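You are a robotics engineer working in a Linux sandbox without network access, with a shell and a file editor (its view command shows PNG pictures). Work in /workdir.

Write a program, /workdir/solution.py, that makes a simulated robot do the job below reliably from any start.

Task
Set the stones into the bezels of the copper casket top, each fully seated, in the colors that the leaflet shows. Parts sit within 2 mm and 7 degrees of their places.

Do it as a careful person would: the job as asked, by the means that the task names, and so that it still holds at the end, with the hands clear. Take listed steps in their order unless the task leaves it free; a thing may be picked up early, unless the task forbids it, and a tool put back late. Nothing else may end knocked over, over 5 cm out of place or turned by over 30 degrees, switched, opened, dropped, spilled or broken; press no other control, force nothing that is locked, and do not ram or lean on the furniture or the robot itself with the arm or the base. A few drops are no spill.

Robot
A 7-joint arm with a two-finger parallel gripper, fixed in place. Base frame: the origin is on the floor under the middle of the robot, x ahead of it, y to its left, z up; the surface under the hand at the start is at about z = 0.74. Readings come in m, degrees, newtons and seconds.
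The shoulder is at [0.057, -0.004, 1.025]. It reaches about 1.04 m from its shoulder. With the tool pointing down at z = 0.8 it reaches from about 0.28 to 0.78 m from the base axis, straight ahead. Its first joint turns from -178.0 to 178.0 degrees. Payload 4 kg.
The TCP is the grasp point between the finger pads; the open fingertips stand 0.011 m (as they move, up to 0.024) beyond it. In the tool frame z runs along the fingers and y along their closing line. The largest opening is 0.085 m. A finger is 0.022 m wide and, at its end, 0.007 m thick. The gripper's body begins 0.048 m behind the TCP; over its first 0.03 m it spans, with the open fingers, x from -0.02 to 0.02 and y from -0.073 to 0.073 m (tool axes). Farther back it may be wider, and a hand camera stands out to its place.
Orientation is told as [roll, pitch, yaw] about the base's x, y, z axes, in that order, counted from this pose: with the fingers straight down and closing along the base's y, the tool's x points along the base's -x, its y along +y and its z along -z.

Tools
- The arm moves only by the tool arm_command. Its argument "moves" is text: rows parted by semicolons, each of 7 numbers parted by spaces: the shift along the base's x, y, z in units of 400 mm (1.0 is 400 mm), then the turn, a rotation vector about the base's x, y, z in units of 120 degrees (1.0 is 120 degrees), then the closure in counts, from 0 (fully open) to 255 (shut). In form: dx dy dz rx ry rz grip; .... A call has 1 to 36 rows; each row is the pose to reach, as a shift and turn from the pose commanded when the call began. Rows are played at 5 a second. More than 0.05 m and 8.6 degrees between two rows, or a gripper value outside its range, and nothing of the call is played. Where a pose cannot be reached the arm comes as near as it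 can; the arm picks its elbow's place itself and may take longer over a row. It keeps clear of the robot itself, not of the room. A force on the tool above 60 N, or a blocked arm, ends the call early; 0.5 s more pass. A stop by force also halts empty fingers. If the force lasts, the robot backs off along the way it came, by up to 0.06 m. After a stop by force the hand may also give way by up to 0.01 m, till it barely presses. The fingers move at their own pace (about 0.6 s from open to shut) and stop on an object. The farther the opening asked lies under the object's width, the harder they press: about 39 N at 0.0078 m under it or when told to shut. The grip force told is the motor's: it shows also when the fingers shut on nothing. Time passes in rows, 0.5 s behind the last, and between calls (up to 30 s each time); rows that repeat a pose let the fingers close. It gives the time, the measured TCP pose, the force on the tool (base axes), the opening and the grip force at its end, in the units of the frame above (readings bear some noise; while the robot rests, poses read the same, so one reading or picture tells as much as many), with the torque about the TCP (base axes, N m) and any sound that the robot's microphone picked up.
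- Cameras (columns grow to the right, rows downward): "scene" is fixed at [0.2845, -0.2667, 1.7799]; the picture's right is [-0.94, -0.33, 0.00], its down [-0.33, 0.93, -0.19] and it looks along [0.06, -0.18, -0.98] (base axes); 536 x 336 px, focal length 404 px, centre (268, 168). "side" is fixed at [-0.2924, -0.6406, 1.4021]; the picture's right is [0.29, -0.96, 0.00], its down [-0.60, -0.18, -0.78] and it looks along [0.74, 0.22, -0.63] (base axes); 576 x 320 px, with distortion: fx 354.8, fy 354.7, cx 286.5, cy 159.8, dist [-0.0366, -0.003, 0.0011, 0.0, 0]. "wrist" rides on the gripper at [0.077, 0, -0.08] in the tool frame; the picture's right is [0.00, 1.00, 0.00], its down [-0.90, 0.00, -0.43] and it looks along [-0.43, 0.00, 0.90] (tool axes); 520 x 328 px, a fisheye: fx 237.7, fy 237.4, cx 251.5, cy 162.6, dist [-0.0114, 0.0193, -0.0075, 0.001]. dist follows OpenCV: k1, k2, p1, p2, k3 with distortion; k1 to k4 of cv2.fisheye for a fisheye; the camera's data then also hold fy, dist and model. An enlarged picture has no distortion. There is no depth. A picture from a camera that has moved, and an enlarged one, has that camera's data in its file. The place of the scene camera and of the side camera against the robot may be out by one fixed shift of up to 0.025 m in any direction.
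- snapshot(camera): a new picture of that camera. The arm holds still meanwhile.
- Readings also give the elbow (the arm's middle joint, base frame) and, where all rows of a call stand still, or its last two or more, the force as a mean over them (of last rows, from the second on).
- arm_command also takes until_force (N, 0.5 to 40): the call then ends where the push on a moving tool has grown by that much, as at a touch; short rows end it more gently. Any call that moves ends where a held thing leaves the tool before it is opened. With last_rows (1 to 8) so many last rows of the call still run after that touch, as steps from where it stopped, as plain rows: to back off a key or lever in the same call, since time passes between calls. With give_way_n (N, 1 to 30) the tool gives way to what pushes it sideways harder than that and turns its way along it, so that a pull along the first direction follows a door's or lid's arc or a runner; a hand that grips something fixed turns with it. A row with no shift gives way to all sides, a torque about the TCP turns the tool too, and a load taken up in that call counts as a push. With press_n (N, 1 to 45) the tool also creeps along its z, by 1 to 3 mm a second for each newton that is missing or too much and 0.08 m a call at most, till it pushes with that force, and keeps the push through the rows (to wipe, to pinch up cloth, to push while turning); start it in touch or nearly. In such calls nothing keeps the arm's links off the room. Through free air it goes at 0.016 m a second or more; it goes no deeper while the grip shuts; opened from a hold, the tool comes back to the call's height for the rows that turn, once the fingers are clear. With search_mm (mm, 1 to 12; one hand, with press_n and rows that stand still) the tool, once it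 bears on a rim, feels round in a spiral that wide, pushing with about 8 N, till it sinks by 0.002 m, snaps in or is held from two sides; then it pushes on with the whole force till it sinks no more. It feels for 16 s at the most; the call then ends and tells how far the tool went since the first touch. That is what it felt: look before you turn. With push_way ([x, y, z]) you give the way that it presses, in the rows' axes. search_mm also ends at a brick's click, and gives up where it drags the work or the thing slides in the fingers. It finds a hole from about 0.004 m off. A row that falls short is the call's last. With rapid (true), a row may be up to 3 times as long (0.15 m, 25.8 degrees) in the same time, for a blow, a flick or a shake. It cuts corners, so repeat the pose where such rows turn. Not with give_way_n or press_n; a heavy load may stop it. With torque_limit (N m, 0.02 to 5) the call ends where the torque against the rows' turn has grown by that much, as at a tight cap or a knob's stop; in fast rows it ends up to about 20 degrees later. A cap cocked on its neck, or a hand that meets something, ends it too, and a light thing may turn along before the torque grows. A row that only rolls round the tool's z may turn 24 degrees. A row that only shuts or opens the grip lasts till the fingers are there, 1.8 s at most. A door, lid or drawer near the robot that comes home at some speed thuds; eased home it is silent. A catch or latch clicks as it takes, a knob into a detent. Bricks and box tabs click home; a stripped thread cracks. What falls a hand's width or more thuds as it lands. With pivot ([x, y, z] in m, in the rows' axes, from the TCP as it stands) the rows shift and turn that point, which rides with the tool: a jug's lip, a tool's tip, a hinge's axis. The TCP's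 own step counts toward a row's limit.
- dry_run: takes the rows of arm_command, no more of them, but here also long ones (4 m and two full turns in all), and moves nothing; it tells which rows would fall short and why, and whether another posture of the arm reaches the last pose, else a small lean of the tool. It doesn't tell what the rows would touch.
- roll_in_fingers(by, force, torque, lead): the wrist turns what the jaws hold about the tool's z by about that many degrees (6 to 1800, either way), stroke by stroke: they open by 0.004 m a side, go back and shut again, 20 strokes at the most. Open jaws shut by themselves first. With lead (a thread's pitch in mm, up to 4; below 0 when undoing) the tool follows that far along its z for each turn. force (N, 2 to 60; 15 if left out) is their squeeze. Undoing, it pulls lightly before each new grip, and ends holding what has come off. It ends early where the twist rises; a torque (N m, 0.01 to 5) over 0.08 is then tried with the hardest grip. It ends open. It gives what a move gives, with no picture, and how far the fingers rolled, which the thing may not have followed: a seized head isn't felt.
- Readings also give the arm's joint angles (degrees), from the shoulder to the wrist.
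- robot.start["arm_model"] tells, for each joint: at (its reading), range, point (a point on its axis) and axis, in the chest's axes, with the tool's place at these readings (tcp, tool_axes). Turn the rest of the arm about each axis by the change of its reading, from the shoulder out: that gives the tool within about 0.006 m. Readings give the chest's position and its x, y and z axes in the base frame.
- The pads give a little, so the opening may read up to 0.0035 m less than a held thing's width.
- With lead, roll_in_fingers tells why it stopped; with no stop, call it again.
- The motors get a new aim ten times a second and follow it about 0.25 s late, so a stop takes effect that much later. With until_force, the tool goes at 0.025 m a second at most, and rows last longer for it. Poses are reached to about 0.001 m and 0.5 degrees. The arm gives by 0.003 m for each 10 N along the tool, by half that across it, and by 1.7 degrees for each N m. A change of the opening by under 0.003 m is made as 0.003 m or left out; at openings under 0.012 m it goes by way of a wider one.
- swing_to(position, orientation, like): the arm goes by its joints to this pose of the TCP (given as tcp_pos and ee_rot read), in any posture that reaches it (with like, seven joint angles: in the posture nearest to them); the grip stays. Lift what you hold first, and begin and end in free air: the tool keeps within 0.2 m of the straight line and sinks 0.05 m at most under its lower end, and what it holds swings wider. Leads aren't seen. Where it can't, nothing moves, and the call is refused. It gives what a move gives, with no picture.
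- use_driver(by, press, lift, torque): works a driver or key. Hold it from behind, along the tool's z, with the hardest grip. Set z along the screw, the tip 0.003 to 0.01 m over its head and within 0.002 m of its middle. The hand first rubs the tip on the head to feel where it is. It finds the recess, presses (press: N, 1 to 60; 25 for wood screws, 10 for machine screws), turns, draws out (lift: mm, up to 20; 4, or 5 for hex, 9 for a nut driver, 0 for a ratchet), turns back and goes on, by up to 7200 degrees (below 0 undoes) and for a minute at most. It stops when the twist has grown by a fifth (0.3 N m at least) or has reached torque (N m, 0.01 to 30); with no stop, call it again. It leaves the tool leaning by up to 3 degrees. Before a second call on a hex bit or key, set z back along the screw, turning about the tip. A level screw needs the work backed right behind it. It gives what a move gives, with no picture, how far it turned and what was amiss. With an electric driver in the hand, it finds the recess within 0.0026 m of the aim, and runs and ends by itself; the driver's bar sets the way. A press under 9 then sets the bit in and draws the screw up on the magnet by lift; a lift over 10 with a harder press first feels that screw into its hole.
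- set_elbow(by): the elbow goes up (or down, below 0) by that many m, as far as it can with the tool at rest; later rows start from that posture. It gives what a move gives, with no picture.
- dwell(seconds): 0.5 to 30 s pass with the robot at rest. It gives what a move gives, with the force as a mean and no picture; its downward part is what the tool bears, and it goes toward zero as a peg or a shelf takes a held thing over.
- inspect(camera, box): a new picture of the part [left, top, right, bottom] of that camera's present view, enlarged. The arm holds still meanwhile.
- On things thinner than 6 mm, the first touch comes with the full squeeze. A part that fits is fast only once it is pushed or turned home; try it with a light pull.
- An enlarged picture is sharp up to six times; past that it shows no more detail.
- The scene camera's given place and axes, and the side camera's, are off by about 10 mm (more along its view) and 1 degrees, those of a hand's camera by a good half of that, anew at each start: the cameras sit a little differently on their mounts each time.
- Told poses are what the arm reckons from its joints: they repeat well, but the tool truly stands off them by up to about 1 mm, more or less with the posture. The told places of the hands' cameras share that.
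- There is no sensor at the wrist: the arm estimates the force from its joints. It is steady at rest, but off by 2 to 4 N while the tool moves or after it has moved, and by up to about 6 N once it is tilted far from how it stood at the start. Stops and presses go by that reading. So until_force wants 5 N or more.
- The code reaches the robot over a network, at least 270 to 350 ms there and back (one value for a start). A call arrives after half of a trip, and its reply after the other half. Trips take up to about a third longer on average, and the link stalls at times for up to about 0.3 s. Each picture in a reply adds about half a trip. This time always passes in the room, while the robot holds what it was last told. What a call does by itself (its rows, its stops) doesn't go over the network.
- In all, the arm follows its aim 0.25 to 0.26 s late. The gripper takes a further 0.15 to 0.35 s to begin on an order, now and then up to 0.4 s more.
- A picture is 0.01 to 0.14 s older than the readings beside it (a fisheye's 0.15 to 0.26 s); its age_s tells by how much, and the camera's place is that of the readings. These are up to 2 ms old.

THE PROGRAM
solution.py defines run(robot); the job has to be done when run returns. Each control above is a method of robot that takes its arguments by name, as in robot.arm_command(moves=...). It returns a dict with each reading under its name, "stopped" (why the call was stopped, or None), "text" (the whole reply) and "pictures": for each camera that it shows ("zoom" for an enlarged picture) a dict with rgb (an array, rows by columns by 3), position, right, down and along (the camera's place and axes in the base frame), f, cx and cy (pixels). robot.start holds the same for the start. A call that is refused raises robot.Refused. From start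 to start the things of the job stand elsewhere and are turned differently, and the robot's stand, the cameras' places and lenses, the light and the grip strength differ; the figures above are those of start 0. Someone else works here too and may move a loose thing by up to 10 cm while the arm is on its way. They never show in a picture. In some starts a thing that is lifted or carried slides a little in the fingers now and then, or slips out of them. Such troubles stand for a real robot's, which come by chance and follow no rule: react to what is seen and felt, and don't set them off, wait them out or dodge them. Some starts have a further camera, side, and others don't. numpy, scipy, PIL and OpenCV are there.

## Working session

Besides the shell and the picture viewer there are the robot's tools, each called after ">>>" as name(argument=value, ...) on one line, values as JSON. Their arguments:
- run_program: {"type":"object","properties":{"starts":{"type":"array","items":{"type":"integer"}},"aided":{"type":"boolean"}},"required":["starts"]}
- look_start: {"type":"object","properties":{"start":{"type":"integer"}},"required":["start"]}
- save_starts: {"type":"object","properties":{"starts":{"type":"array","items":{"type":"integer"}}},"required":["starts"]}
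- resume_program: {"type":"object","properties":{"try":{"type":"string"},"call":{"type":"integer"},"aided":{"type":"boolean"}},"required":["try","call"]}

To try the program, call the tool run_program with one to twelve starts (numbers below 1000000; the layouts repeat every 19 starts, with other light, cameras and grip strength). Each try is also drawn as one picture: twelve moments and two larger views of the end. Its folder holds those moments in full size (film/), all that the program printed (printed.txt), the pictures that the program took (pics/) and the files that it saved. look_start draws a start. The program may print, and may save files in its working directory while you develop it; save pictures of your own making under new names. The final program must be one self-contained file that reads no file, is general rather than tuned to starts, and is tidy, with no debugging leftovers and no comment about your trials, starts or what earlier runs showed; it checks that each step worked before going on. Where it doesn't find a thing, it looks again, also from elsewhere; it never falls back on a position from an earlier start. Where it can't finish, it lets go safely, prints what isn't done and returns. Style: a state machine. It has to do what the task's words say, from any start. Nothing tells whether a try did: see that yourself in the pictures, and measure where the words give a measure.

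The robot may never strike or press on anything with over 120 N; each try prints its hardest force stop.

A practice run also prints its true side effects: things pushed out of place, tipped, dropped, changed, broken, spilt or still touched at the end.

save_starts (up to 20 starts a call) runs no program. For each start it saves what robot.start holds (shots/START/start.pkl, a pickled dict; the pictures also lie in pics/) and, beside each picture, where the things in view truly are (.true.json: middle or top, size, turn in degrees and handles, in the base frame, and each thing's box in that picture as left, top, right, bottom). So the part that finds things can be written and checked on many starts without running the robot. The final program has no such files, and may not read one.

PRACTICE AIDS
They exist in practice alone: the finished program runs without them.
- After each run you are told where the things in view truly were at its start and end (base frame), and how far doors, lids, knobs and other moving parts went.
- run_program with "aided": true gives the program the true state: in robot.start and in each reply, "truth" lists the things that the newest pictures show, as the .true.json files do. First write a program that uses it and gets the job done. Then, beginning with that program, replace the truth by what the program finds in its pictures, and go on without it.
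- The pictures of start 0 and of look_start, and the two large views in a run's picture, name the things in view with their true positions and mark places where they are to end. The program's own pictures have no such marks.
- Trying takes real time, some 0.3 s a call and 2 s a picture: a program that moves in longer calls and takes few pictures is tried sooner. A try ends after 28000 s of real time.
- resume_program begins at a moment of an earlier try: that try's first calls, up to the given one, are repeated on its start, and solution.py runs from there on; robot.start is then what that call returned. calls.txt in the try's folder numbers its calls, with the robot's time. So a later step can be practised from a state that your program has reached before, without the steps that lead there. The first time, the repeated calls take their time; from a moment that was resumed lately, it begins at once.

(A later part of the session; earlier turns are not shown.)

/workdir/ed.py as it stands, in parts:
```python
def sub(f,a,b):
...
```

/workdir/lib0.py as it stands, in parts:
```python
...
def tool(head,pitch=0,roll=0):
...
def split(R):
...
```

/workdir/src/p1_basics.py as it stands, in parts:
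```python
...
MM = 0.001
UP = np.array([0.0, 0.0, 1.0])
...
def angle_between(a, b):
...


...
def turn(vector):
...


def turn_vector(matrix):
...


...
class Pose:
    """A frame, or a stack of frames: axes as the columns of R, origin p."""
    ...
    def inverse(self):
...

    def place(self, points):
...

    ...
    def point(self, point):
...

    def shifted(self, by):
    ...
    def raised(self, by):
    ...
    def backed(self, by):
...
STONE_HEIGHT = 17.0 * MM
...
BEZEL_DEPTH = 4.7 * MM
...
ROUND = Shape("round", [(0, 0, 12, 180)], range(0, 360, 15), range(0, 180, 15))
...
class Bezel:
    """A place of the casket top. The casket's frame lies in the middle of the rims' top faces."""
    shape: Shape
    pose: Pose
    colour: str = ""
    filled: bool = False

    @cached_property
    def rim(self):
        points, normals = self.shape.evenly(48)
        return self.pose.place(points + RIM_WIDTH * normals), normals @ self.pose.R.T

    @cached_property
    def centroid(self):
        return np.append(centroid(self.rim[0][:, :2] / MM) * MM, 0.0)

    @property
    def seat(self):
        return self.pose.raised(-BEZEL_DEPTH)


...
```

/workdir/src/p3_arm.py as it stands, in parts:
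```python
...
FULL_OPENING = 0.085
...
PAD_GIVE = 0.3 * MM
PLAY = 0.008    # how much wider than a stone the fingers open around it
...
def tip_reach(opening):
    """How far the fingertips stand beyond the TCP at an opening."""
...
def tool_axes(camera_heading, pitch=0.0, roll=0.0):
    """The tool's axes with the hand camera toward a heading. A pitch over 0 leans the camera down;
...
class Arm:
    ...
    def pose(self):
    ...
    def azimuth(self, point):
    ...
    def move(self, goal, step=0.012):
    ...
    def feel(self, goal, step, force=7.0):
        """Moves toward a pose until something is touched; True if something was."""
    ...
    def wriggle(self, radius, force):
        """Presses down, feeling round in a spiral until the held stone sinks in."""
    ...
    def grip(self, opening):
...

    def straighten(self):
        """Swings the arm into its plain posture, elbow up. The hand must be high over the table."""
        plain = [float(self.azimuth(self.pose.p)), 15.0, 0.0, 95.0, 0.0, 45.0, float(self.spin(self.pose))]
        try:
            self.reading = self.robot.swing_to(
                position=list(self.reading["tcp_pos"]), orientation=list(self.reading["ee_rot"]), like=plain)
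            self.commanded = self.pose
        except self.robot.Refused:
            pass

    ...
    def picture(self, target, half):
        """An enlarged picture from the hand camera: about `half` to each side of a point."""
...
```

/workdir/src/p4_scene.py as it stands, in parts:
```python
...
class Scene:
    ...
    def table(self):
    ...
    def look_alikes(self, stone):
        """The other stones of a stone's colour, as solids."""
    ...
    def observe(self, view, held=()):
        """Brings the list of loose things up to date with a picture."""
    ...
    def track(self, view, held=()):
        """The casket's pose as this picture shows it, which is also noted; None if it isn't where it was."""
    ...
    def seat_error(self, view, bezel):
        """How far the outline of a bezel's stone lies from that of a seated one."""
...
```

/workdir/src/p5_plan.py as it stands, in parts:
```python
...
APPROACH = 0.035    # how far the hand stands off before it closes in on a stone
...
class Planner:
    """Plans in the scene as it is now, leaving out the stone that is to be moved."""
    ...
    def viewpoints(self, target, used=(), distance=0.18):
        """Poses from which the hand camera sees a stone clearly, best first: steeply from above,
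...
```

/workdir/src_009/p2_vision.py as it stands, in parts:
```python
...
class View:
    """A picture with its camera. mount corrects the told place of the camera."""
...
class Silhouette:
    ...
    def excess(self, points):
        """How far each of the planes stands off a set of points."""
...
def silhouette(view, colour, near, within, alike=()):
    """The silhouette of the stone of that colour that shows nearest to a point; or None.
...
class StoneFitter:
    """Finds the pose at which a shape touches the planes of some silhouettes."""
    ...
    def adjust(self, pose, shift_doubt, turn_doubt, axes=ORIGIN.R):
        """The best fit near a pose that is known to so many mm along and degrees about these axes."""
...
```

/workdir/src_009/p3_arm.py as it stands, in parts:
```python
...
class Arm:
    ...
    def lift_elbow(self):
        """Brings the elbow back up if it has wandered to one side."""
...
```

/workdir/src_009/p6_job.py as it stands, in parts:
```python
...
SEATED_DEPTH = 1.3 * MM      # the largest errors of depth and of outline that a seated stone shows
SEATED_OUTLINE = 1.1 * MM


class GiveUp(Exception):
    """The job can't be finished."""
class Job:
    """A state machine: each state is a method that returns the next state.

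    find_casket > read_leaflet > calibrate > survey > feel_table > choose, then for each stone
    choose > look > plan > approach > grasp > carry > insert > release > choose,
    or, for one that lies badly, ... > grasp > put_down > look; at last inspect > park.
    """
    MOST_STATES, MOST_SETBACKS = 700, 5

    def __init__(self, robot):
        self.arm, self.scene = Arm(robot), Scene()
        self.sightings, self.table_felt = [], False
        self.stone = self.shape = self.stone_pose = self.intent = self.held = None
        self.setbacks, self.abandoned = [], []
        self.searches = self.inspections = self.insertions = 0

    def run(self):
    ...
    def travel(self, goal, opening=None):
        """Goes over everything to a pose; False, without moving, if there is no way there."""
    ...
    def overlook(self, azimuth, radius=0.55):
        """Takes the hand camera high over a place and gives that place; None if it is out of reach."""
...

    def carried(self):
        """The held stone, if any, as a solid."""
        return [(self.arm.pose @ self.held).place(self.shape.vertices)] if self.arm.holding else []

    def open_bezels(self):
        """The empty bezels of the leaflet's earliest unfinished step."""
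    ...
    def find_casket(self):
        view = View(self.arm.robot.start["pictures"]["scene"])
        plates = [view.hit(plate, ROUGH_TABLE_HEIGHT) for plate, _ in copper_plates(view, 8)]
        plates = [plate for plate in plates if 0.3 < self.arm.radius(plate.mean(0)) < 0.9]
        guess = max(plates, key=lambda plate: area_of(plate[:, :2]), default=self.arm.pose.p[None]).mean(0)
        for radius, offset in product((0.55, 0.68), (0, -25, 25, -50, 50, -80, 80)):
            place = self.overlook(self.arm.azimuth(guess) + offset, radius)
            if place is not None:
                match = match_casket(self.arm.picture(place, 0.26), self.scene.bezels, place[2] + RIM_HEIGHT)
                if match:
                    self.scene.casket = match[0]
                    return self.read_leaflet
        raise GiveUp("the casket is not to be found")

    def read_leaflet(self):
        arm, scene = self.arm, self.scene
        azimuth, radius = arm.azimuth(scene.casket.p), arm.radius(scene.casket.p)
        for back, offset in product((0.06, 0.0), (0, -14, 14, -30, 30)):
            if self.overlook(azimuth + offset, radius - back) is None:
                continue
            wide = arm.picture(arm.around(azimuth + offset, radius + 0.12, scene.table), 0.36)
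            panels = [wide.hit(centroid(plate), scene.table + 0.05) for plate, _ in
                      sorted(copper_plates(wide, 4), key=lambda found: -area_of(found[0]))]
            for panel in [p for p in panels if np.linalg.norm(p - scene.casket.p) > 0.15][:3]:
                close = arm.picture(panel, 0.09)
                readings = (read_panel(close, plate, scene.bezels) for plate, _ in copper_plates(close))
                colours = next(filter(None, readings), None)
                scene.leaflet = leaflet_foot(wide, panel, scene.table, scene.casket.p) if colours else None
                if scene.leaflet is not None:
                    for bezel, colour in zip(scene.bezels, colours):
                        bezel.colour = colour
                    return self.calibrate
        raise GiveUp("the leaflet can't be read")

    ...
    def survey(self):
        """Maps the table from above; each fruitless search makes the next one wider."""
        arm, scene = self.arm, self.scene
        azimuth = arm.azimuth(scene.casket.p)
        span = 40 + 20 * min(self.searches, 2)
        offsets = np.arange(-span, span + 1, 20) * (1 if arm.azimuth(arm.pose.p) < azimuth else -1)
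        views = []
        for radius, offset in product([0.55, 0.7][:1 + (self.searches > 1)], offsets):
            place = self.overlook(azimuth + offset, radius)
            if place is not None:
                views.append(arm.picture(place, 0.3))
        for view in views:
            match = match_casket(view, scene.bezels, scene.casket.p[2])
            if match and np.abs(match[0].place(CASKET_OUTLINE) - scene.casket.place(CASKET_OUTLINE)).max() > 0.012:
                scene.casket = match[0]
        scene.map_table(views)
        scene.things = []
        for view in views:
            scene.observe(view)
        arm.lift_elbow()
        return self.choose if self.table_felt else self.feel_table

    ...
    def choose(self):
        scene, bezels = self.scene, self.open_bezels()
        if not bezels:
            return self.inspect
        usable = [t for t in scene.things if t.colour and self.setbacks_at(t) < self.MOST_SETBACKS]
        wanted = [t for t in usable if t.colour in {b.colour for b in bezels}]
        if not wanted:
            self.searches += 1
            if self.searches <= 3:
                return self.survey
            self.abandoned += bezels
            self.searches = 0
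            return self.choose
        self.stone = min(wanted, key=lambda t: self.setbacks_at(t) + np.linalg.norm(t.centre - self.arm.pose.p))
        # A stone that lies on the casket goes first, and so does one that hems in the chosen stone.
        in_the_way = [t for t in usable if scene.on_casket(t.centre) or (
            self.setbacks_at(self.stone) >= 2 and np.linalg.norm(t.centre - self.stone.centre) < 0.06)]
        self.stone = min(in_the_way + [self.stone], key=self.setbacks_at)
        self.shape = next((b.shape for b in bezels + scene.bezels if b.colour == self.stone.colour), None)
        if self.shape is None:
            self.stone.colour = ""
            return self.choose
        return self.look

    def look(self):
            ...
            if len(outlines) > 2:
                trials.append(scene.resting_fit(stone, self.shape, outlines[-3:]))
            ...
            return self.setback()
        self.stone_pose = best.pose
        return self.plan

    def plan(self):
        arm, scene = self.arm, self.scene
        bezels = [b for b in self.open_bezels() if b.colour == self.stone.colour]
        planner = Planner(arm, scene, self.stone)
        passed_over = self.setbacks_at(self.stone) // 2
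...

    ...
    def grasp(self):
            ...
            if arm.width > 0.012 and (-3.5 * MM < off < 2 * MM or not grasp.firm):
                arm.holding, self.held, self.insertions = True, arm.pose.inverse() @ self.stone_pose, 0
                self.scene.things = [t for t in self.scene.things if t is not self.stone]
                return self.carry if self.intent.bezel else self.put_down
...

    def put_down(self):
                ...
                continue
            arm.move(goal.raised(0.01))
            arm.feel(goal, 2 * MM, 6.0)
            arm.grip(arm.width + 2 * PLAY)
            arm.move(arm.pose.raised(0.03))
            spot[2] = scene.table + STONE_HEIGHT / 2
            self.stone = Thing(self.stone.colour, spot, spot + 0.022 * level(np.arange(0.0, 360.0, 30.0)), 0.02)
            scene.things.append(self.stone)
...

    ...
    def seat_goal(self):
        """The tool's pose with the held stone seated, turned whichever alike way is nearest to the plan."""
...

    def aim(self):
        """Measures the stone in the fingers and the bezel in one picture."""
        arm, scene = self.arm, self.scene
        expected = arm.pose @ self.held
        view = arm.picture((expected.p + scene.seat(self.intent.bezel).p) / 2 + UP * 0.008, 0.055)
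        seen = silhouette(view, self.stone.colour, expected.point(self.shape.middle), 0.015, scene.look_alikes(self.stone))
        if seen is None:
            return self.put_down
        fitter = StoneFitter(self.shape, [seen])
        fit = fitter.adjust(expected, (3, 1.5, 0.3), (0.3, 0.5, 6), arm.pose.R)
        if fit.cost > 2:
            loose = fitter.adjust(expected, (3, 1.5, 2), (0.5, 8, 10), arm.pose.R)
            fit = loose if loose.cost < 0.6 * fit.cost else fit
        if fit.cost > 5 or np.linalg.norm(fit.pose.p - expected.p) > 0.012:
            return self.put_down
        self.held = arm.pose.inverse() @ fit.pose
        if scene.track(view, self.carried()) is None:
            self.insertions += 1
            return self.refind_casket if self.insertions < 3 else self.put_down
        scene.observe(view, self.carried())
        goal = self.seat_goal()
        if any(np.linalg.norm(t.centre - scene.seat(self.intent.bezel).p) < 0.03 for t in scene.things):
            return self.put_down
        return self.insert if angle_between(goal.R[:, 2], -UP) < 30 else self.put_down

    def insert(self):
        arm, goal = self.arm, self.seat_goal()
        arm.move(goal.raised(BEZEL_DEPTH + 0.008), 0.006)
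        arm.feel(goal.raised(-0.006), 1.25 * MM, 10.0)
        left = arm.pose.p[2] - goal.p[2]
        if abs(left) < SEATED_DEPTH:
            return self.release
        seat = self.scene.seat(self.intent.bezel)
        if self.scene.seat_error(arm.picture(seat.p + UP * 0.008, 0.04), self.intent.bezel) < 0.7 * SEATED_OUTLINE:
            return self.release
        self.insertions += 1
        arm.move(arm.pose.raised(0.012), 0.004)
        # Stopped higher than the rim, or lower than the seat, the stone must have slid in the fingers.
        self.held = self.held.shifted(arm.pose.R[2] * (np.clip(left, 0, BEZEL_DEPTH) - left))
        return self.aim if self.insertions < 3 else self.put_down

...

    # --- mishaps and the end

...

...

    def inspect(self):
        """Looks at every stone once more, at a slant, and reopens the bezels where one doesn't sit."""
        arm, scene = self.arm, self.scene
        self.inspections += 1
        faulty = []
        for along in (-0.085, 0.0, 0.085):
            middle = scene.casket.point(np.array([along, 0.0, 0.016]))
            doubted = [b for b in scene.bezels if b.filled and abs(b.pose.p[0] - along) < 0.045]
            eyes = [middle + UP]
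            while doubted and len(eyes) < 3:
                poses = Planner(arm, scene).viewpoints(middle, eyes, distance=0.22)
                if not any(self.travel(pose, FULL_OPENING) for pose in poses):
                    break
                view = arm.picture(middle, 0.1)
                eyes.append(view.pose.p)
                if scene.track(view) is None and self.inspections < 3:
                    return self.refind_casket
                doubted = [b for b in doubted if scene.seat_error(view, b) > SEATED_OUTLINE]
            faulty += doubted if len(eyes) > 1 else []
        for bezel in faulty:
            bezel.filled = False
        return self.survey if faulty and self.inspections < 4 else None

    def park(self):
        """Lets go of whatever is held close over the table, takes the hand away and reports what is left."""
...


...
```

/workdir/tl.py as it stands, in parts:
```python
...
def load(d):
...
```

```bash
cd /workdir && cat ed.py && python3 - <<'E'
import pickle,glob,numpy as np
for f in sorted(glob.glob('shots/*/start.pkl'),key=lambda s:int(s.split('/')[1])):
    s=pickle.load(open(f,'rb')); print(f.split('/')[1],s['tcp_pos'],s['ee_rot'],s['joint angles'])
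E
cat x2.py
```

```text
def sub(f,a,b):
    f={'B':'src/p1_basics.py','V':'src/p2_vision.py','A':'src/p3_arm.py','S':'src/p4_scene.py','P':'src/p5_plan.py','J':'src/p6_job.py','D':'src/dev.py'}.get(f,f)
    s=open(f).read(); assert s.count(a)==1,(f,a,s.count(a)); open(f,'w').write(s.replace(a,b))
0 [0.3627, -0.2707, 1.0037] [-0.1, 0.0, 0.1] [-35.0, 15.6, 9.0, 96.4, -2.5, 68.2, -135.3]
1 [-0.0694, -0.4546, 1.0123] [0.0, 0.0, 0.0] [-106.1, 23.9, 0.0, 82.2, 0.0, 73.8, -73.9]
2 [-0.09, -0.4508, 1.0336] [0.0, -0.1, 0.0] [-97.4, 23.7, 17.3, 79.3, -7.1, 78.0, -65.3]
3 [0.2219, -0.4026, 1.0361] [0.0, 0.0, 0.0] [-68.2, 18.0, 0.1, 86.7, 0.0, 75.4, -111.7]
4 [0.5353, -0.114, 1.0115] [-0.1, -0.1, -0.2] [12.6, 29.7, 43.2, 80.2, -20.2, 77.9, -149.2]
5 [0.2728, -0.3402, 1.0372] [0.0, 0.0, 0.0] [-58.3, 13.7, -0.2, 92.4, 0.0, 74.0, -121.8]
6 [0.5022, -0.1033, 1.0173] [0.0, 0.0, 0.0] [17.4, 25.2, 46.5, 86.6, -18.5, 76.2, -149.1]
7 [0.3294, -0.3591, 0.984] [0.0, 0.1, 0.0] [-52.3, 22.2, 1.4, 90.4, -0.5, 67.5, -126.3]
8 [0.3871, -0.341, 1.016] [0.0, 0.0, 0.0] [-44.6, 23.7, 2.6, 81.9, -1.1, 74.4, -132.7]
9 [0.5112, 0.1389, 1.0151] [0.0, 0.0, 0.1] [-11.7, 31.3, -47.9, 80.8, 23.2, 78.1, 143.2]
10 [0.5543, -0.0653, 1.0093] [-0.1, -0.1, 0.1] [31.8, 46.0, 81.9, 78.9, -45.5, 91.8, -135.3]
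11 [0.4354, 0.1479, 1.0552] [0.0, 0.0, 0.1] [-20.7, 23.6, -61.6, 88.1, 20.9, 80.8, 137.8]
12 [-0.0153, -0.4656, 1.0154] [0.0, 0.0, -0.1] [-99.3, 23.7, 0.1, 82.0, 0.0, 74.2, -80.7]
13 [0.4592, -0.0295, 1.0755] [0.0, -0.1, -0.1] [123.0, -43.2, 79.4, 88.6, 42.9, 98.2, 140.2]
14 [0.478, -0.2579, 1.0529] [0.0, 0.0, 0.0] [-11.9, 26.9, 33.2, 73.5, -14.4, 83.6, -136.2]
15 [0.2888, -0.3556, 1.0476] [0.0, 0.0, 0.0] [-57.4, 16.1, 0.1, 87.2, 0.0, 76.7, -122.5]
16 [0.0974, -0.4493, 1.0424] [0.0, 0.0, 0.0] [-84.9, 20.0, 0.7, 82.5, -0.3, 77.5, -94.4]
17 [0.3049, -0.3438, 1.0544] [0.0, 0.0, 0.0] [-53.9, 15.8, 1.1, 86.2, -0.3, 78.0, -125.0]
18 [0.4915, -0.2312, 0.9866] [0.0, 0.0, 0.0] [-8.8, 28.9, 31.4, 82.7, -15.3, 72.6, -138.5]
19 [0.451, -0.2551, 1.0447] [0.0, 0.0, 0.0] [-15.4, 23.0, 27.3, 79.7, -10.5, 79.8, -137.3]
20 [0.2734, -0.3698, 1.0752] [0.0, 0.0, 0.0] [-60.1, 16.0, 0.1, 82.2, 0.0, 81.9, -119.7]
38 [0.1644, -0.4292, 0.9921] [0.0, 0.0, 0.0] [-75.7, 20.8, 1.1, 90.9, -0.4, 68.3, -103.1]
57 [0.3163, -0.3355, 1.0121] [-0.1, 0.0, 0.1] [-52.1, 17.3, 1.0, 92.2, -0.3, 70.5, -126.8]
1001 [0.0216, -0.3757, 1.0894] [0.0, 0.0, 0.0] [-94.9, 9.0, 1.3, 88.6, -0.2, 82.4, -83.7]
5002 [0.2934, -0.3538, 1.0536] [0.1, 0.0, 0.0] [-55.8, 16.1, 1.3, 86.1, -0.4, 77.9, -122.8]
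77777 [0.196, -0.4161, 1.0531] [-0.1, 0.0, 0.0] [-71.3, 17.9, 1.0, 83.6, -0.3, 78.4, -107.6]
123456 [0.4355, -0.1489, 1.0696] [0.1, -0.1, 0.0] [-3.9, 13.2, 23.2, 87.9, -5.3, 80.0, -152.5]

def relook(j):
    a,sc=j.arm,j.scene
    for _ in range(4):
        nxt=j.look()
        if nxt==j.plan: return True
        j.overlook(a.azimuth(j.stone.centre), a.radius(j.stone.centre)); sc.observe(a.picture(j.stone.centre,0.2))
        j.stone=min([t for t in sc.things if t.colour==j.stone.colour],key=lambda t:np.linalg.norm(t.centre-j.stone.centre))
    return False
def corners(w): return np.vstack([box_points(x,y,z,99) for x,y,z,_ in finger_boxes(w,w)[::3]])
def take(j,axis,pitch,w,point,depth,tipdown=False):
    a,sc,P=j.arm,j.scene,j.stone_pose; y=P.R@axis; z=unit(-UP-y*(-UP@y)); Rs=[]
    for s in (1,-1):
        Rs.append(np.c_[np.cross(s*y,z),s*y,z]@turn([0,-pitch,0]))
    Rs=[R if (R[2,0]>0)==(pitch<0) or pitch==0 else R@turn([0,2*pitch,0]) for R in Rs]
    R=min(Rs,key=lambda R:a.strain(Pose(R,P.p))+abs(a.spin(Pose(R,P.p)))/300)
    G=Pose(R,P.point(point)).backed(tip_reach(w)-depth)
    lack=sc.table+0.001-G.place(corners(w))[:,2].min()
    if lack>0: G=G.raised(lack)
    if not j.travel(G.backed(0.03),w+PLAY): return None
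    a.move(G,0.005); a.grip(0.0); j.held=a.pose.inverse()@P; a.holding=True
    return 'w %.1f lack %.1f'%(a.width*1000,lack*1000)
def put(j,pitch,roll,opening,spot,away,back=0.001,radial=0):
    a,sc=j.arm,j.scene
    Rs=yaw(np.arange(0.,360,15))@turn([roll,0,0])@tool_axes(0.,pitch)
    ax=(Rs@j.held.R)[:,:,0]
    c=[a.strain(Pose(R,spot).backed(0.02))+abs(a.spin(Pose(R,spot)))/300+(radial and angle_between(x*[1,1,0],-level(a.azimuth(spot)))/60) for R,x in zip(Rs,ax)]; R=Rs[np.argmin(c)]
    G=Pose(R,spot-R@j.held.point(j.shape.middle))
    zf=G.place(corners(a.width))[:,2].min(); zs=(G@j.held).place(j.shape.vertices)[:,2].min()
    G=G.raised(sc.table-min(zf,zs)); S=(G@j.held).R; tilt=angle_between(S[:,2],UP)
    assert j.travel(G.raised(0.02)); hit=a.feel(G.raised(-0.006),1.5*MM,6.0); dz=a.pose.p[2]-G.p[2]
    if back: a.move(a.pose.raised(back))
    a.grip(a.width+opening); t1=a.picture(spot,0.05); s1=_truth(j,spot)[-9:]
    if away:
        way=unit(-S[:,2]*[1,1,0]); a.move(a.pose.shifted(way*0.03+UP*0.003),0.004)
    else: a.move(a.pose.backed(0.025),0.004)
    a.move(a.pose.raised(0.04)); a.picture(spot,0.05)
    j.stone.centre=spot*1; j.stone.outline=spot+0.022*level(np.arange(0.,360,30)); j.stone.doubt=0.02
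    return 'tilt %.0f down@%.0f hang %.1f touch %d dz %.1f open:%s end:%s'%(tilt,heading(-S[2]),(zs-zf)*1000,hit,dz*1000,s1,_truth(j,spot)[5:])
def experiment(j):
    a,sc=j.arm,j.scene
    ok=[s for s,r in zip(sc.spots,sc.spot_room) if r>0.09 and all(np.linalg.norm(s-t.centre)>0.1 for t in sc.things if t is not j.stone)]
    spot=min(ok,key=lambda s:abs(a.radius(s)-0.6)+0.2*np.linalg.norm(s-j.stone.centre)).copy(); spot[2]=sc.table+0.0085
    todo=list(TRIALS); moves=0
    for _ in range(3*len(todo)+3):
        if not todo or not relook(j): break
        P=j.stone_pose; tilt=angle_between(P.R[:,2],UP); mid=np.array([0.005*(j.shape is TEARDROP),0,0.0085]); s=None
        if tilt<20 or tilt>160:
            s=take(j,np.array([0,1.,0]),-50,2*j.shape.half[1],mid,0.004)
            if s: _say('LAY from %.0f'%tilt,s,put(j,38,0,0.016,spot,False))
        elif abs(tilt-90)<15:
            pitch,depth,pitch2,roll,opening,away,back=todo[0]
            s=take(j,UP,pitch,0.017,j.shape.middle,depth*MM)
            if s: _say('ROLL from %.0f'%tilt,todo.pop(0),s,put(j,pitch2,roll*np.sign(j.held.R[1,2])*-1,opening*MM,spot,away,back*MM,1))
        if not s:
            moves+=1; assert moves<6
            s=take(j,P.R.T@unit(np.cross(UP,P.R[:,0])),0,0.023,j.shape.middle,0.007)
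            _say('MOVE from %.0f'%tilt,s,put(j,0,0,0.016,spot,False,radial=1))
```

```bash
cd /workdir && python3 - <<'E'
from ed import sub
sub('J','''    MOST_STATES, MOST_SETBACKS = 700, 5
''','''    MOST_STATES, MOST_SETBACKS, MOST_BLOCKS = 700, 5, 20
''')
sub('J','''        self.setbacks, self.abandoned = [], []
        self.searches = self.inspections = self.insertions = 0
''','''        self.setbacks, self.put_aside, self.abandoned, self.doubted = [], [], [], []
        self.searches = self.inspections = self.insertions = self.blocks = 0
        self.pose_is_sure = self.casket_refound = False
''')
sub('J','''    def carried(self):''','''    def straighten(self):
        """Brings a wandering elbow back, high over the table."""
        if self.arm.crooked and self.overlook(self.arm.azimuth(self.arm.pose.p), 0.5) is not None:
            self.arm.straighten()

    def carried(self):''')
sub('J','''        view = View(self.arm.robot.start["pictures"]["scene"])
''','''        self.straighten()
        view = View(self.arm.robot.start["pictures"]["scene"])
''')
sub('J','''        arm.lift_elbow()
        return self.choose if''','''        return self.choose if''')
sub('J','''        if not bezels:
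            return self.inspect
''','''        self.straighten()
        if not bezels:
            return self.inspect
''')
sub('J','''        self.stone_pose = best.pose
        return self.plan
''','''        self.stone_pose = best.pose
        self.pose_is_sure = lead > 0.6 or any(np.linalg.norm(spot - stone.centre) < 0.03 for spot in self.put_aside)
        return self.plan
''')
sub('J','''        bezels = [b for b in self.open_bezels() if b.colour == self.stone.colour]
        planner''','''        # A stone that leans, or whose pose is in doubt, is first laid on the bare table and looked at again.
        plain = self.pose_is_sure and angle_between(self.stone_pose.R[:, 2], UP) < 8
        bezels = [b for b in self.open_bezels() if plain and b.colour == self.stone.colour]
        planner''')
sub('J','''                arm.holding, self.held, self.insertions = True, arm.pose.inverse() @ self.stone_pose, 0
''','''                # The fingers line the stone up with them, and centre it between them.
                planned, measured = grasp.tool.inverse(), arm.pose.inverse() @ self.stone_pose
                self.held = planned.shifted((measured.p - planned.p) * [1, 0, 1])
                arm.holding, self.insertions, self.casket_refound = True, 0, False
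''')
sub('J','''            arm.move(goal.raised(0.01))
            arm.feel(goal, 2 * MM, 6.0)
            arm.grip(arm.width + 2 * PLAY)
            arm.move(arm.pose.raised(0.03))
            spot[2] = scene.table + STONE_HEIGHT / 2
''','''            if not arm.feel(goal.raised(0.008), 4 * MM, 8.0):
                arm.feel(goal.raised(-0.009), 1.5 * MM, 6.0)
            rolled = abs(goal.R[2, 1]) > 0.2
            arm.grip(arm.width + (PLAY / 2 if rolled else 2 * PLAY))
            arm.move(arm.pose.backed(0.022), 4 * MM)
            arm.move(arm.pose.raised(0.025))
            spot[2] = scene.table + STONE_HEIGHT / 2
            self.put_aside.append(spot)
''')
s=open('src/p6_job.py').read()
a=s.index('    def aim(self):'); b=s.index('    # --- mishaps and the end')
s=s[:a]+'''    def aim(self):
        """Measures the stone in the fingers and the bezel in one picture."""
        arm, scene, seat = self.arm, self.scene, self.scene.seat(self.intent.bezel)
        expected = arm.pose @ self.held
        view = arm.picture((expected.p + seat.p) / 2 + UP * 0.008, 0.055)
        seen = silhouette(view, self.stone.colour, expected.point(self.shape.middle), 0.015, scene.look_alikes(self.stone))
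        fit = seen and held_fit(self.shape, seen, expected, arm.pose.R)
        if fit is None or fit.cost > 5 or np.linalg.norm(fit.pose.p - expected.p) > 0.012:
            return self.put_down
        self.held = arm.pose.inverse() @ fit.pose
        tracked = scene.track(view, self.carried()) or scene.track(arm.picture(seat.p, 0.13), self.carried())
        if tracked is None and not self.casket_refound:
            return self.refind_casket
        scene.observe(view, self.carried())
        if any(np.linalg.norm(t.centre - seat.p) < 0.03 for t in scene.things):
            return self.put_down
        return self.insert if angle_between(self.seat_goal().R[:, 2], -UP) < 30 else self.put_down

    def insert(self):
        """Lowers the stone until it stops. Its depth, or else its outline, tells whether it is home."""
        arm, scene, bezel, goal = self.arm, self.scene, self.intent.bezel, self.seat_goal()
        arm.move(goal.raised(BEZEL_DEPTH + 0.008), 0.006)
        arm.feel(goal.raised(-0.006), 1.25 * MM, 10.0)
        for may_wriggle in (self.insertions > 0, False):
            left = arm.pose.p[2] - goal.p[2]
            if abs(left) < SEATED_DEPTH:
                return self.release
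            if scene.seat_error(arm.picture(scene.seat(bezel).p + UP * 0.008, 0.04), bezel) < 0.7 * SEATED_OUTLINE:
                return self.release
            if not may_wriggle:
                break
            arm.wriggle(2.5 * MM, 10.0)
        self.insertions += 1
        arm.move(arm.pose.raised(0.014), 0.004)
        # Stopped higher than the rim, or lower than the seat, the stone must have slid in the fingers.
        self.held = self.held.shifted(arm.pose.R[2] * (np.clip(left, 0, BEZEL_DEPTH) - left))
        return self.aim if self.insertions < 2 else self.put_down

    def release(self):
        """Lets go, and looks whether the stone sits in its bezel."""
        arm, scene, bezel = self.arm, self.scene, self.intent.bezel
        arm.grip(arm.width + PLAY)
        bezel.filled, self.searches = True, 0
        arm.move(arm.pose.raised(APPROACH))
        view = arm.picture(scene.seat(bezel).point(self.shape.middle), 0.06)
        scene.track(view)
        if scene.seat_error(view, bezel) > SEATED_OUTLINE:
            self.doubted = [bezel]
            return self.verify
        scene.observe(view)
        return self.choose

    def verify(self):
        """Takes a close look at a doubted stone, and feels how high it stands if it is nearly in place."""
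        arm, scene, bezel = self.arm, self.scene, self.doubted.pop()
        top = scene.seat(bezel).point(bezel.centroid * 0 + UP * STONE_HEIGHT)
        return self.choose

'''+s[b:]
open('src/p6_job.py','w').write(s)
E
cat t6.py
```

```text
exec(open('tl.py').read())
RUNS=sys.argv[1:] or ('009_start7','009_start5','009_start10','009_start13')
D=[]
for run in RUNS:
  prev=None
  for c,j,v in cases(run,'aim','approach'):
    first=prev=='approach'; prev=c['kind']
    if c['kind']!='aim' or not first: continue
    a=j.arm; ex=a.pose@j.held; T=near_truth(c,ex.p); sh=j.shape
    if T['tilt']>8: continue
    s=silhouette(v,j.stone.colour,ex.point(sh.middle),0.015,j.scene.look_alikes(j.stone))
    D.append((run,c['n'],j.stone.colour,sh,a.pose,j.held,s,T,v))
def ev(name,f,show=False):
    E=[]
    for run,n,col,sh,tool,held,s,T,v in D:
        P=f(sh,tool,held,s); per=360/len(sh.turns)
        E.append(np.r_[(P.point(sh.middle)-T['centre'])*1000,0 if sh is ROUND else (heading(P.R[:,0])-T['yaw']+per/2)%per-per/2])
    E=np.array(E); runs=np.array([d[0] for d in D]); cols=np.array([d[2][0] for d in D])
    for r in RUNS: E[runs==r,:3]-=np.median(E[runs==r,:3],axis=0)
    E[:,:3]=[d[4].R.T@e for d,e in zip(D,E[:,:3])]
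    print(name,*['%s rms %s max %s'%(k,np.sqrt((E[m][:,[0,1,3]]**2).mean(0)).round(2),np.abs(E[m][:,[0,1,3]]).max(0).round(1)) for k,m in (('p',(cols=='p')|(cols=='y')),('g',cols=='g'),('s',(cols=='r')|(cols=='b')))],sep=' | ')
    if show:
        for d,e in zip(D,E):
            if abs(e[0])>1 or abs(e[1])>1: print('    ',d[0],d[1],d[2],e.round(1))
def centred(sh,held): return Pose(held.R,held.p*[1,0,1])
ev('prior',lambda sh,t,h,s:t@h)
ev('centred',lambda sh,t,h,s:t@centred(sh,h),True)
ev('old',lambda sh,t,h,s:StoneFitter(sh,[s]).adjust(t@h,(3,1.5,.3),(.3,.5,6),t.R).pose,True)
for sd,td in (((.5,.3,.1),(.1,.2,.4)),((.3,.2,.1),(.1,.2,.25)),((1,.3,.1),(.1,.2,.25)),((.2,.1,.1),(.1,.2,.15))):
    ev(str((sd,td)),lambda sh,t,h,s:StoneFitter(sh,[s]).adjust(t@centred(sh,h),sd,td,t.R).pose)
```

```bash
cd /workdir && python3 - <<'E'
from ed import sub
s=open('src/p6_job.py').read()
a=s.index('    def release(self):'); b=s.index('    # --- mishaps and the end')
s=s[:a]+'''    def release(self):
        """Lets go, and looks whether the stone sits in its bezel."""
        arm, scene, bezel = self.arm, self.scene, self.intent.bezel
        arm.grip(arm.width + PLAY)
        bezel.filled, bezel.felt, self.searches = True, False, 0
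        arm.move(arm.pose.raised(APPROACH))
        view = arm.picture(scene.seat(bezel).point(self.shape.middle), 0.06)
        scene.track(view)
        self.judge(bezel, scene.seat_error(view, bezel))
        scene.observe(view)
        return self.choose

    def judge(self, bezel, error):
        """Notes what the error of its outline tells of a set stone: in place, out of place or to be felt."""
        bezel.filled = error < MISPLACED_OUTLINE
        if bezel.filled and error > SEATED_OUTLINE and not bezel.felt:
            self.doubted.append(bezel)

    def press(self):
        """Presses on a doubted stone with shut fingers, which tells how high it stands."""
        arm, bezel = self.arm, self.doubted.pop()
        top = self.scene.seat(bezel).point(UP * (STONE_HEIGHT + tip_reach(0) - PAD_GIVE))
        for offset in (0, 90, -90):
            touch = Pose(tool_axes(arm.azimuth(top) + offset), top)
            if self.travel(touch.raised(0.02), 0.0):
                arm.feel(touch.raised(-0.007), 1.5 * MM, 8.0)
                bezel.felt = abs(arm.pose.p[2] - top[2]) < SEATED_DEPTH
                arm.move(arm.pose.raised(0.03))
                break
        bezel.filled = bezel.felt
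        return self.choose if bezel.filled else self.survey

'''+s[b:]
open('src/p6_job.py','w').write(s)
sub('J','''        self.straighten()
        if not bezels:
''','''        self.straighten()
        if self.doubted:
            return self.press
        if not bezels:
''')
sub('J','''SEATED_OUTLINE = 1.1 * MM
''','''SEATED_OUTLINE = 1.1 * MM
MISPLACED_OUTLINE = 2.5 * MM
''')
sub('B','''    filled: bool = False
''','''    filled: bool = False
    felt: bool = False    # a touch has shown that its stone is seated
''')
sub('J','''        arm.lift_elbow()
        if not all(''','''        self.blocks += 1
        if self.blocks > self.MOST_BLOCKS:
            raise GiveUp("the arm is stopped again and again")
        if not all(''')
sub('J','''        arm, scene = self.arm, self.scene
        for offset in (0, -20, 20):
''','''        arm, scene = self.arm, self.scene
        self.casket_refound = True
        for offset in (0, -20, 20):
''')
s=open('src/p6_job.py').read()
a=s.index('    def inspect(self):'); b=s.index('    def park(self):')
s=s[:a]+'''    def inspect(self):
        """Looks at every stone once more, at a slant, and reopens the bezels where one doesn't sit."""
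        arm, scene = self.arm, self.scene
        self.inspections += 1
        for along in (-0.085, 0.0, 0.085):
            middle = scene.casket.point(np.array([along, 0.0, 0.016]))
            errors = {b: np.inf for b in scene.bezels if b.filled and abs(b.pose.p[0] - along) < 0.045}
            eyes = [middle + UP]
            while max(errors.values(), default=0) > SEATED_OUTLINE and len(eyes) < 4:
                poses = Planner(arm, scene).viewpoints(middle, eyes, distance=0.22)
                if not any(self.travel(pose, FULL_OPENING) for pose in poses):
                    break
                view = arm.picture(middle, 0.1)
                eyes.append(view.pose.p)
                if scene.track(view) is None and self.inspections < 3:
                    return self.refind_casket
                errors = {b: min(error, scene.seat_error(view, b)) for b, error in errors.items()}
            for bezel, error in errors.items() if len(eyes) > 1 else ():
                self.judge(bezel, error)
        if self.inspections >= 5 or not (self.doubted or self.open_bezels()):
            return None
        return self.survey if self.open_bezels() else self.press

'''+s[b:]
open('src/p6_job.py','w').write(s)
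open('src/p2_vision.py','a').write('''

def held_fit(shape, seen, expected, tool):
    """The pose of a held stone: close to where it was taken, unless its silhouette shows that it slid."""
    fitter = StoneFitter(shape, [seen])
    fit = fitter.adjust(expected, (0.45, 0.25, 0.1), (0.1, 0.2, 0.4), tool)
    if np.percentile(seen.excess(expected.place(shape.vertices)), 85) > 1.2 * MM:
        fit = fitter.adjust(expected, (1, 0.3, 4), (0.2, 10, 1), tool)
    return fit
''')
E
cat > t7.py <<'E'
exec(open('t6.py').read().split('def ev(')[0])
def centred(held): return Pose(held.R,held.p*[1,0,1])
REF=[StoneFitter(d[3],[d[6]]).adjust(d[4]@centred(d[5]),(.45,.25,.1),(.1,.2,.4),d[4].R).pose for d in D]
def slid(tool,P,dx,dz,pitch,sh):
    H=tool.inverse()@P; c=H.point(np.array([0,0,0.008])); R=turn([0,-pitch,0]); return tool@Pose(R@H.R,c+R@(H.p-c)-np.array([dx,0,dz])*MM)
def ev(name,f):
    print(name)
    for sl in ((0,0,0),(0,1,0),(0,2,0),(0,4,0),(0,7,0),(2,0,0),(-2,0,0),(4,0,0),(0,0,6),(0,0,-6),(0,0,15),(0,3,-12)):
        E=[]
        for d,P in zip(D,REF):
            sh,tool,s=d[3],d[4],d[6]; fit=f(sh,s,slid(tool,P,*sl,sh),tool.R); Q=fit.pose
            E.append(np.r_[tool.R.T@(Q.p-P.p)*1000,tool.R.T@turn_vector(Q.R@P.R.T)*[1,1,sh is not ROUND],fit.cost])
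        E=np.abs(E); print('  ',sl,'med x,z,pitch',np.median(E[:,[0,2,4]],axis=0).round(1),'p90',np.percentile(E[:,[0,2,4]],90,axis=0).round(1),'max',E[:,[0,1,2,4,5]].max(0).round(1),'cost>5: %d'%(E[:,6]>5).sum())
if __name__=='__main__': ev('now',held_fit)
E
time python3 t7.py
```

```text
now
   (0, 0, 0) med x,z,pitch [0.1 0.  0. ] p90 [0.3 0.1 0.1] max [0.5 0.4 0.1 0.2 1.3] cost>5: 0
   (0, 1, 0) med x,z,pitch [0.3 1.  0. ] p90 [0.5 1.  0.2] max [0.8 0.5 1.  0.4 1. ] cost>5: 0
   (0, 2, 0) med x,z,pitch [0.6 1.9 0.1] p90 [0.9 2.  0.3] max [1.8 0.6 3.3 5.5 1.7] cost>5: 0
   (0, 4, 0) med x,z,pitch [0.5 1.  1.8] p90 [ 1.1  4.7 12.8] max [ 2.2  0.8  7.2 17.4  5.8] cost>5: 0
   (0, 7, 0) med x,z,pitch [0.6 0.9 2.1] p90 [ 1.4  4.2 13.5] max [ 2.4  0.8  6.9 17.7  5.8] cost>5: 0
   (2, 0, 0) med x,z,pitch [0.7 0.9 3.5] p90 [ 2.1  6.9 10.2] max [ 3.2  0.8  9.9 15.   5.6] cost>5: 0
   (-2, 0, 0) med x,z,pitch [0.7 0.6 1.1] p90 [1.6 1.9 9. ] max [ 3.3  0.9  3.2 13.7  2.6] cost>5: 0
   (4, 0, 0) med x,z,pitch [1.8 2.  4.2] p90 [ 3.6  8.6 10.3] max [ 4.4  0.8 12.3 13.1  5.5] cost>5: 0
   (0, 0, 6) med x,z,pitch [0.9 0.  6. ] p90 [1.2 0.1 6. ] max [1.6 0.4 0.3 6.1 0.7] cost>5: 0
   (0, 0, -6) med x,z,pitch [1.  0.1 5.9] p90 [1.3 0.2 6. ] max [1.6 0.5 0.4 6.1 2.7] cost>5: 0
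   (0, 0, 15) med x,z,pitch [ 1.7  0.3 15. ] p90 [ 2.4  0.5 15. ] max [ 3.   0.4  2.5 15.1  0.6] cost>5: 0
   (0, 3, -12) med x,z,pitch [1.2 1.4 3. ] p90 [ 2.5  2.9 14.8] max [ 3.5  0.9  5.3 19.2  5.7] cost>5: 0
real	0m5.360s
user	0m3.927s
sys	0m1.350s
```

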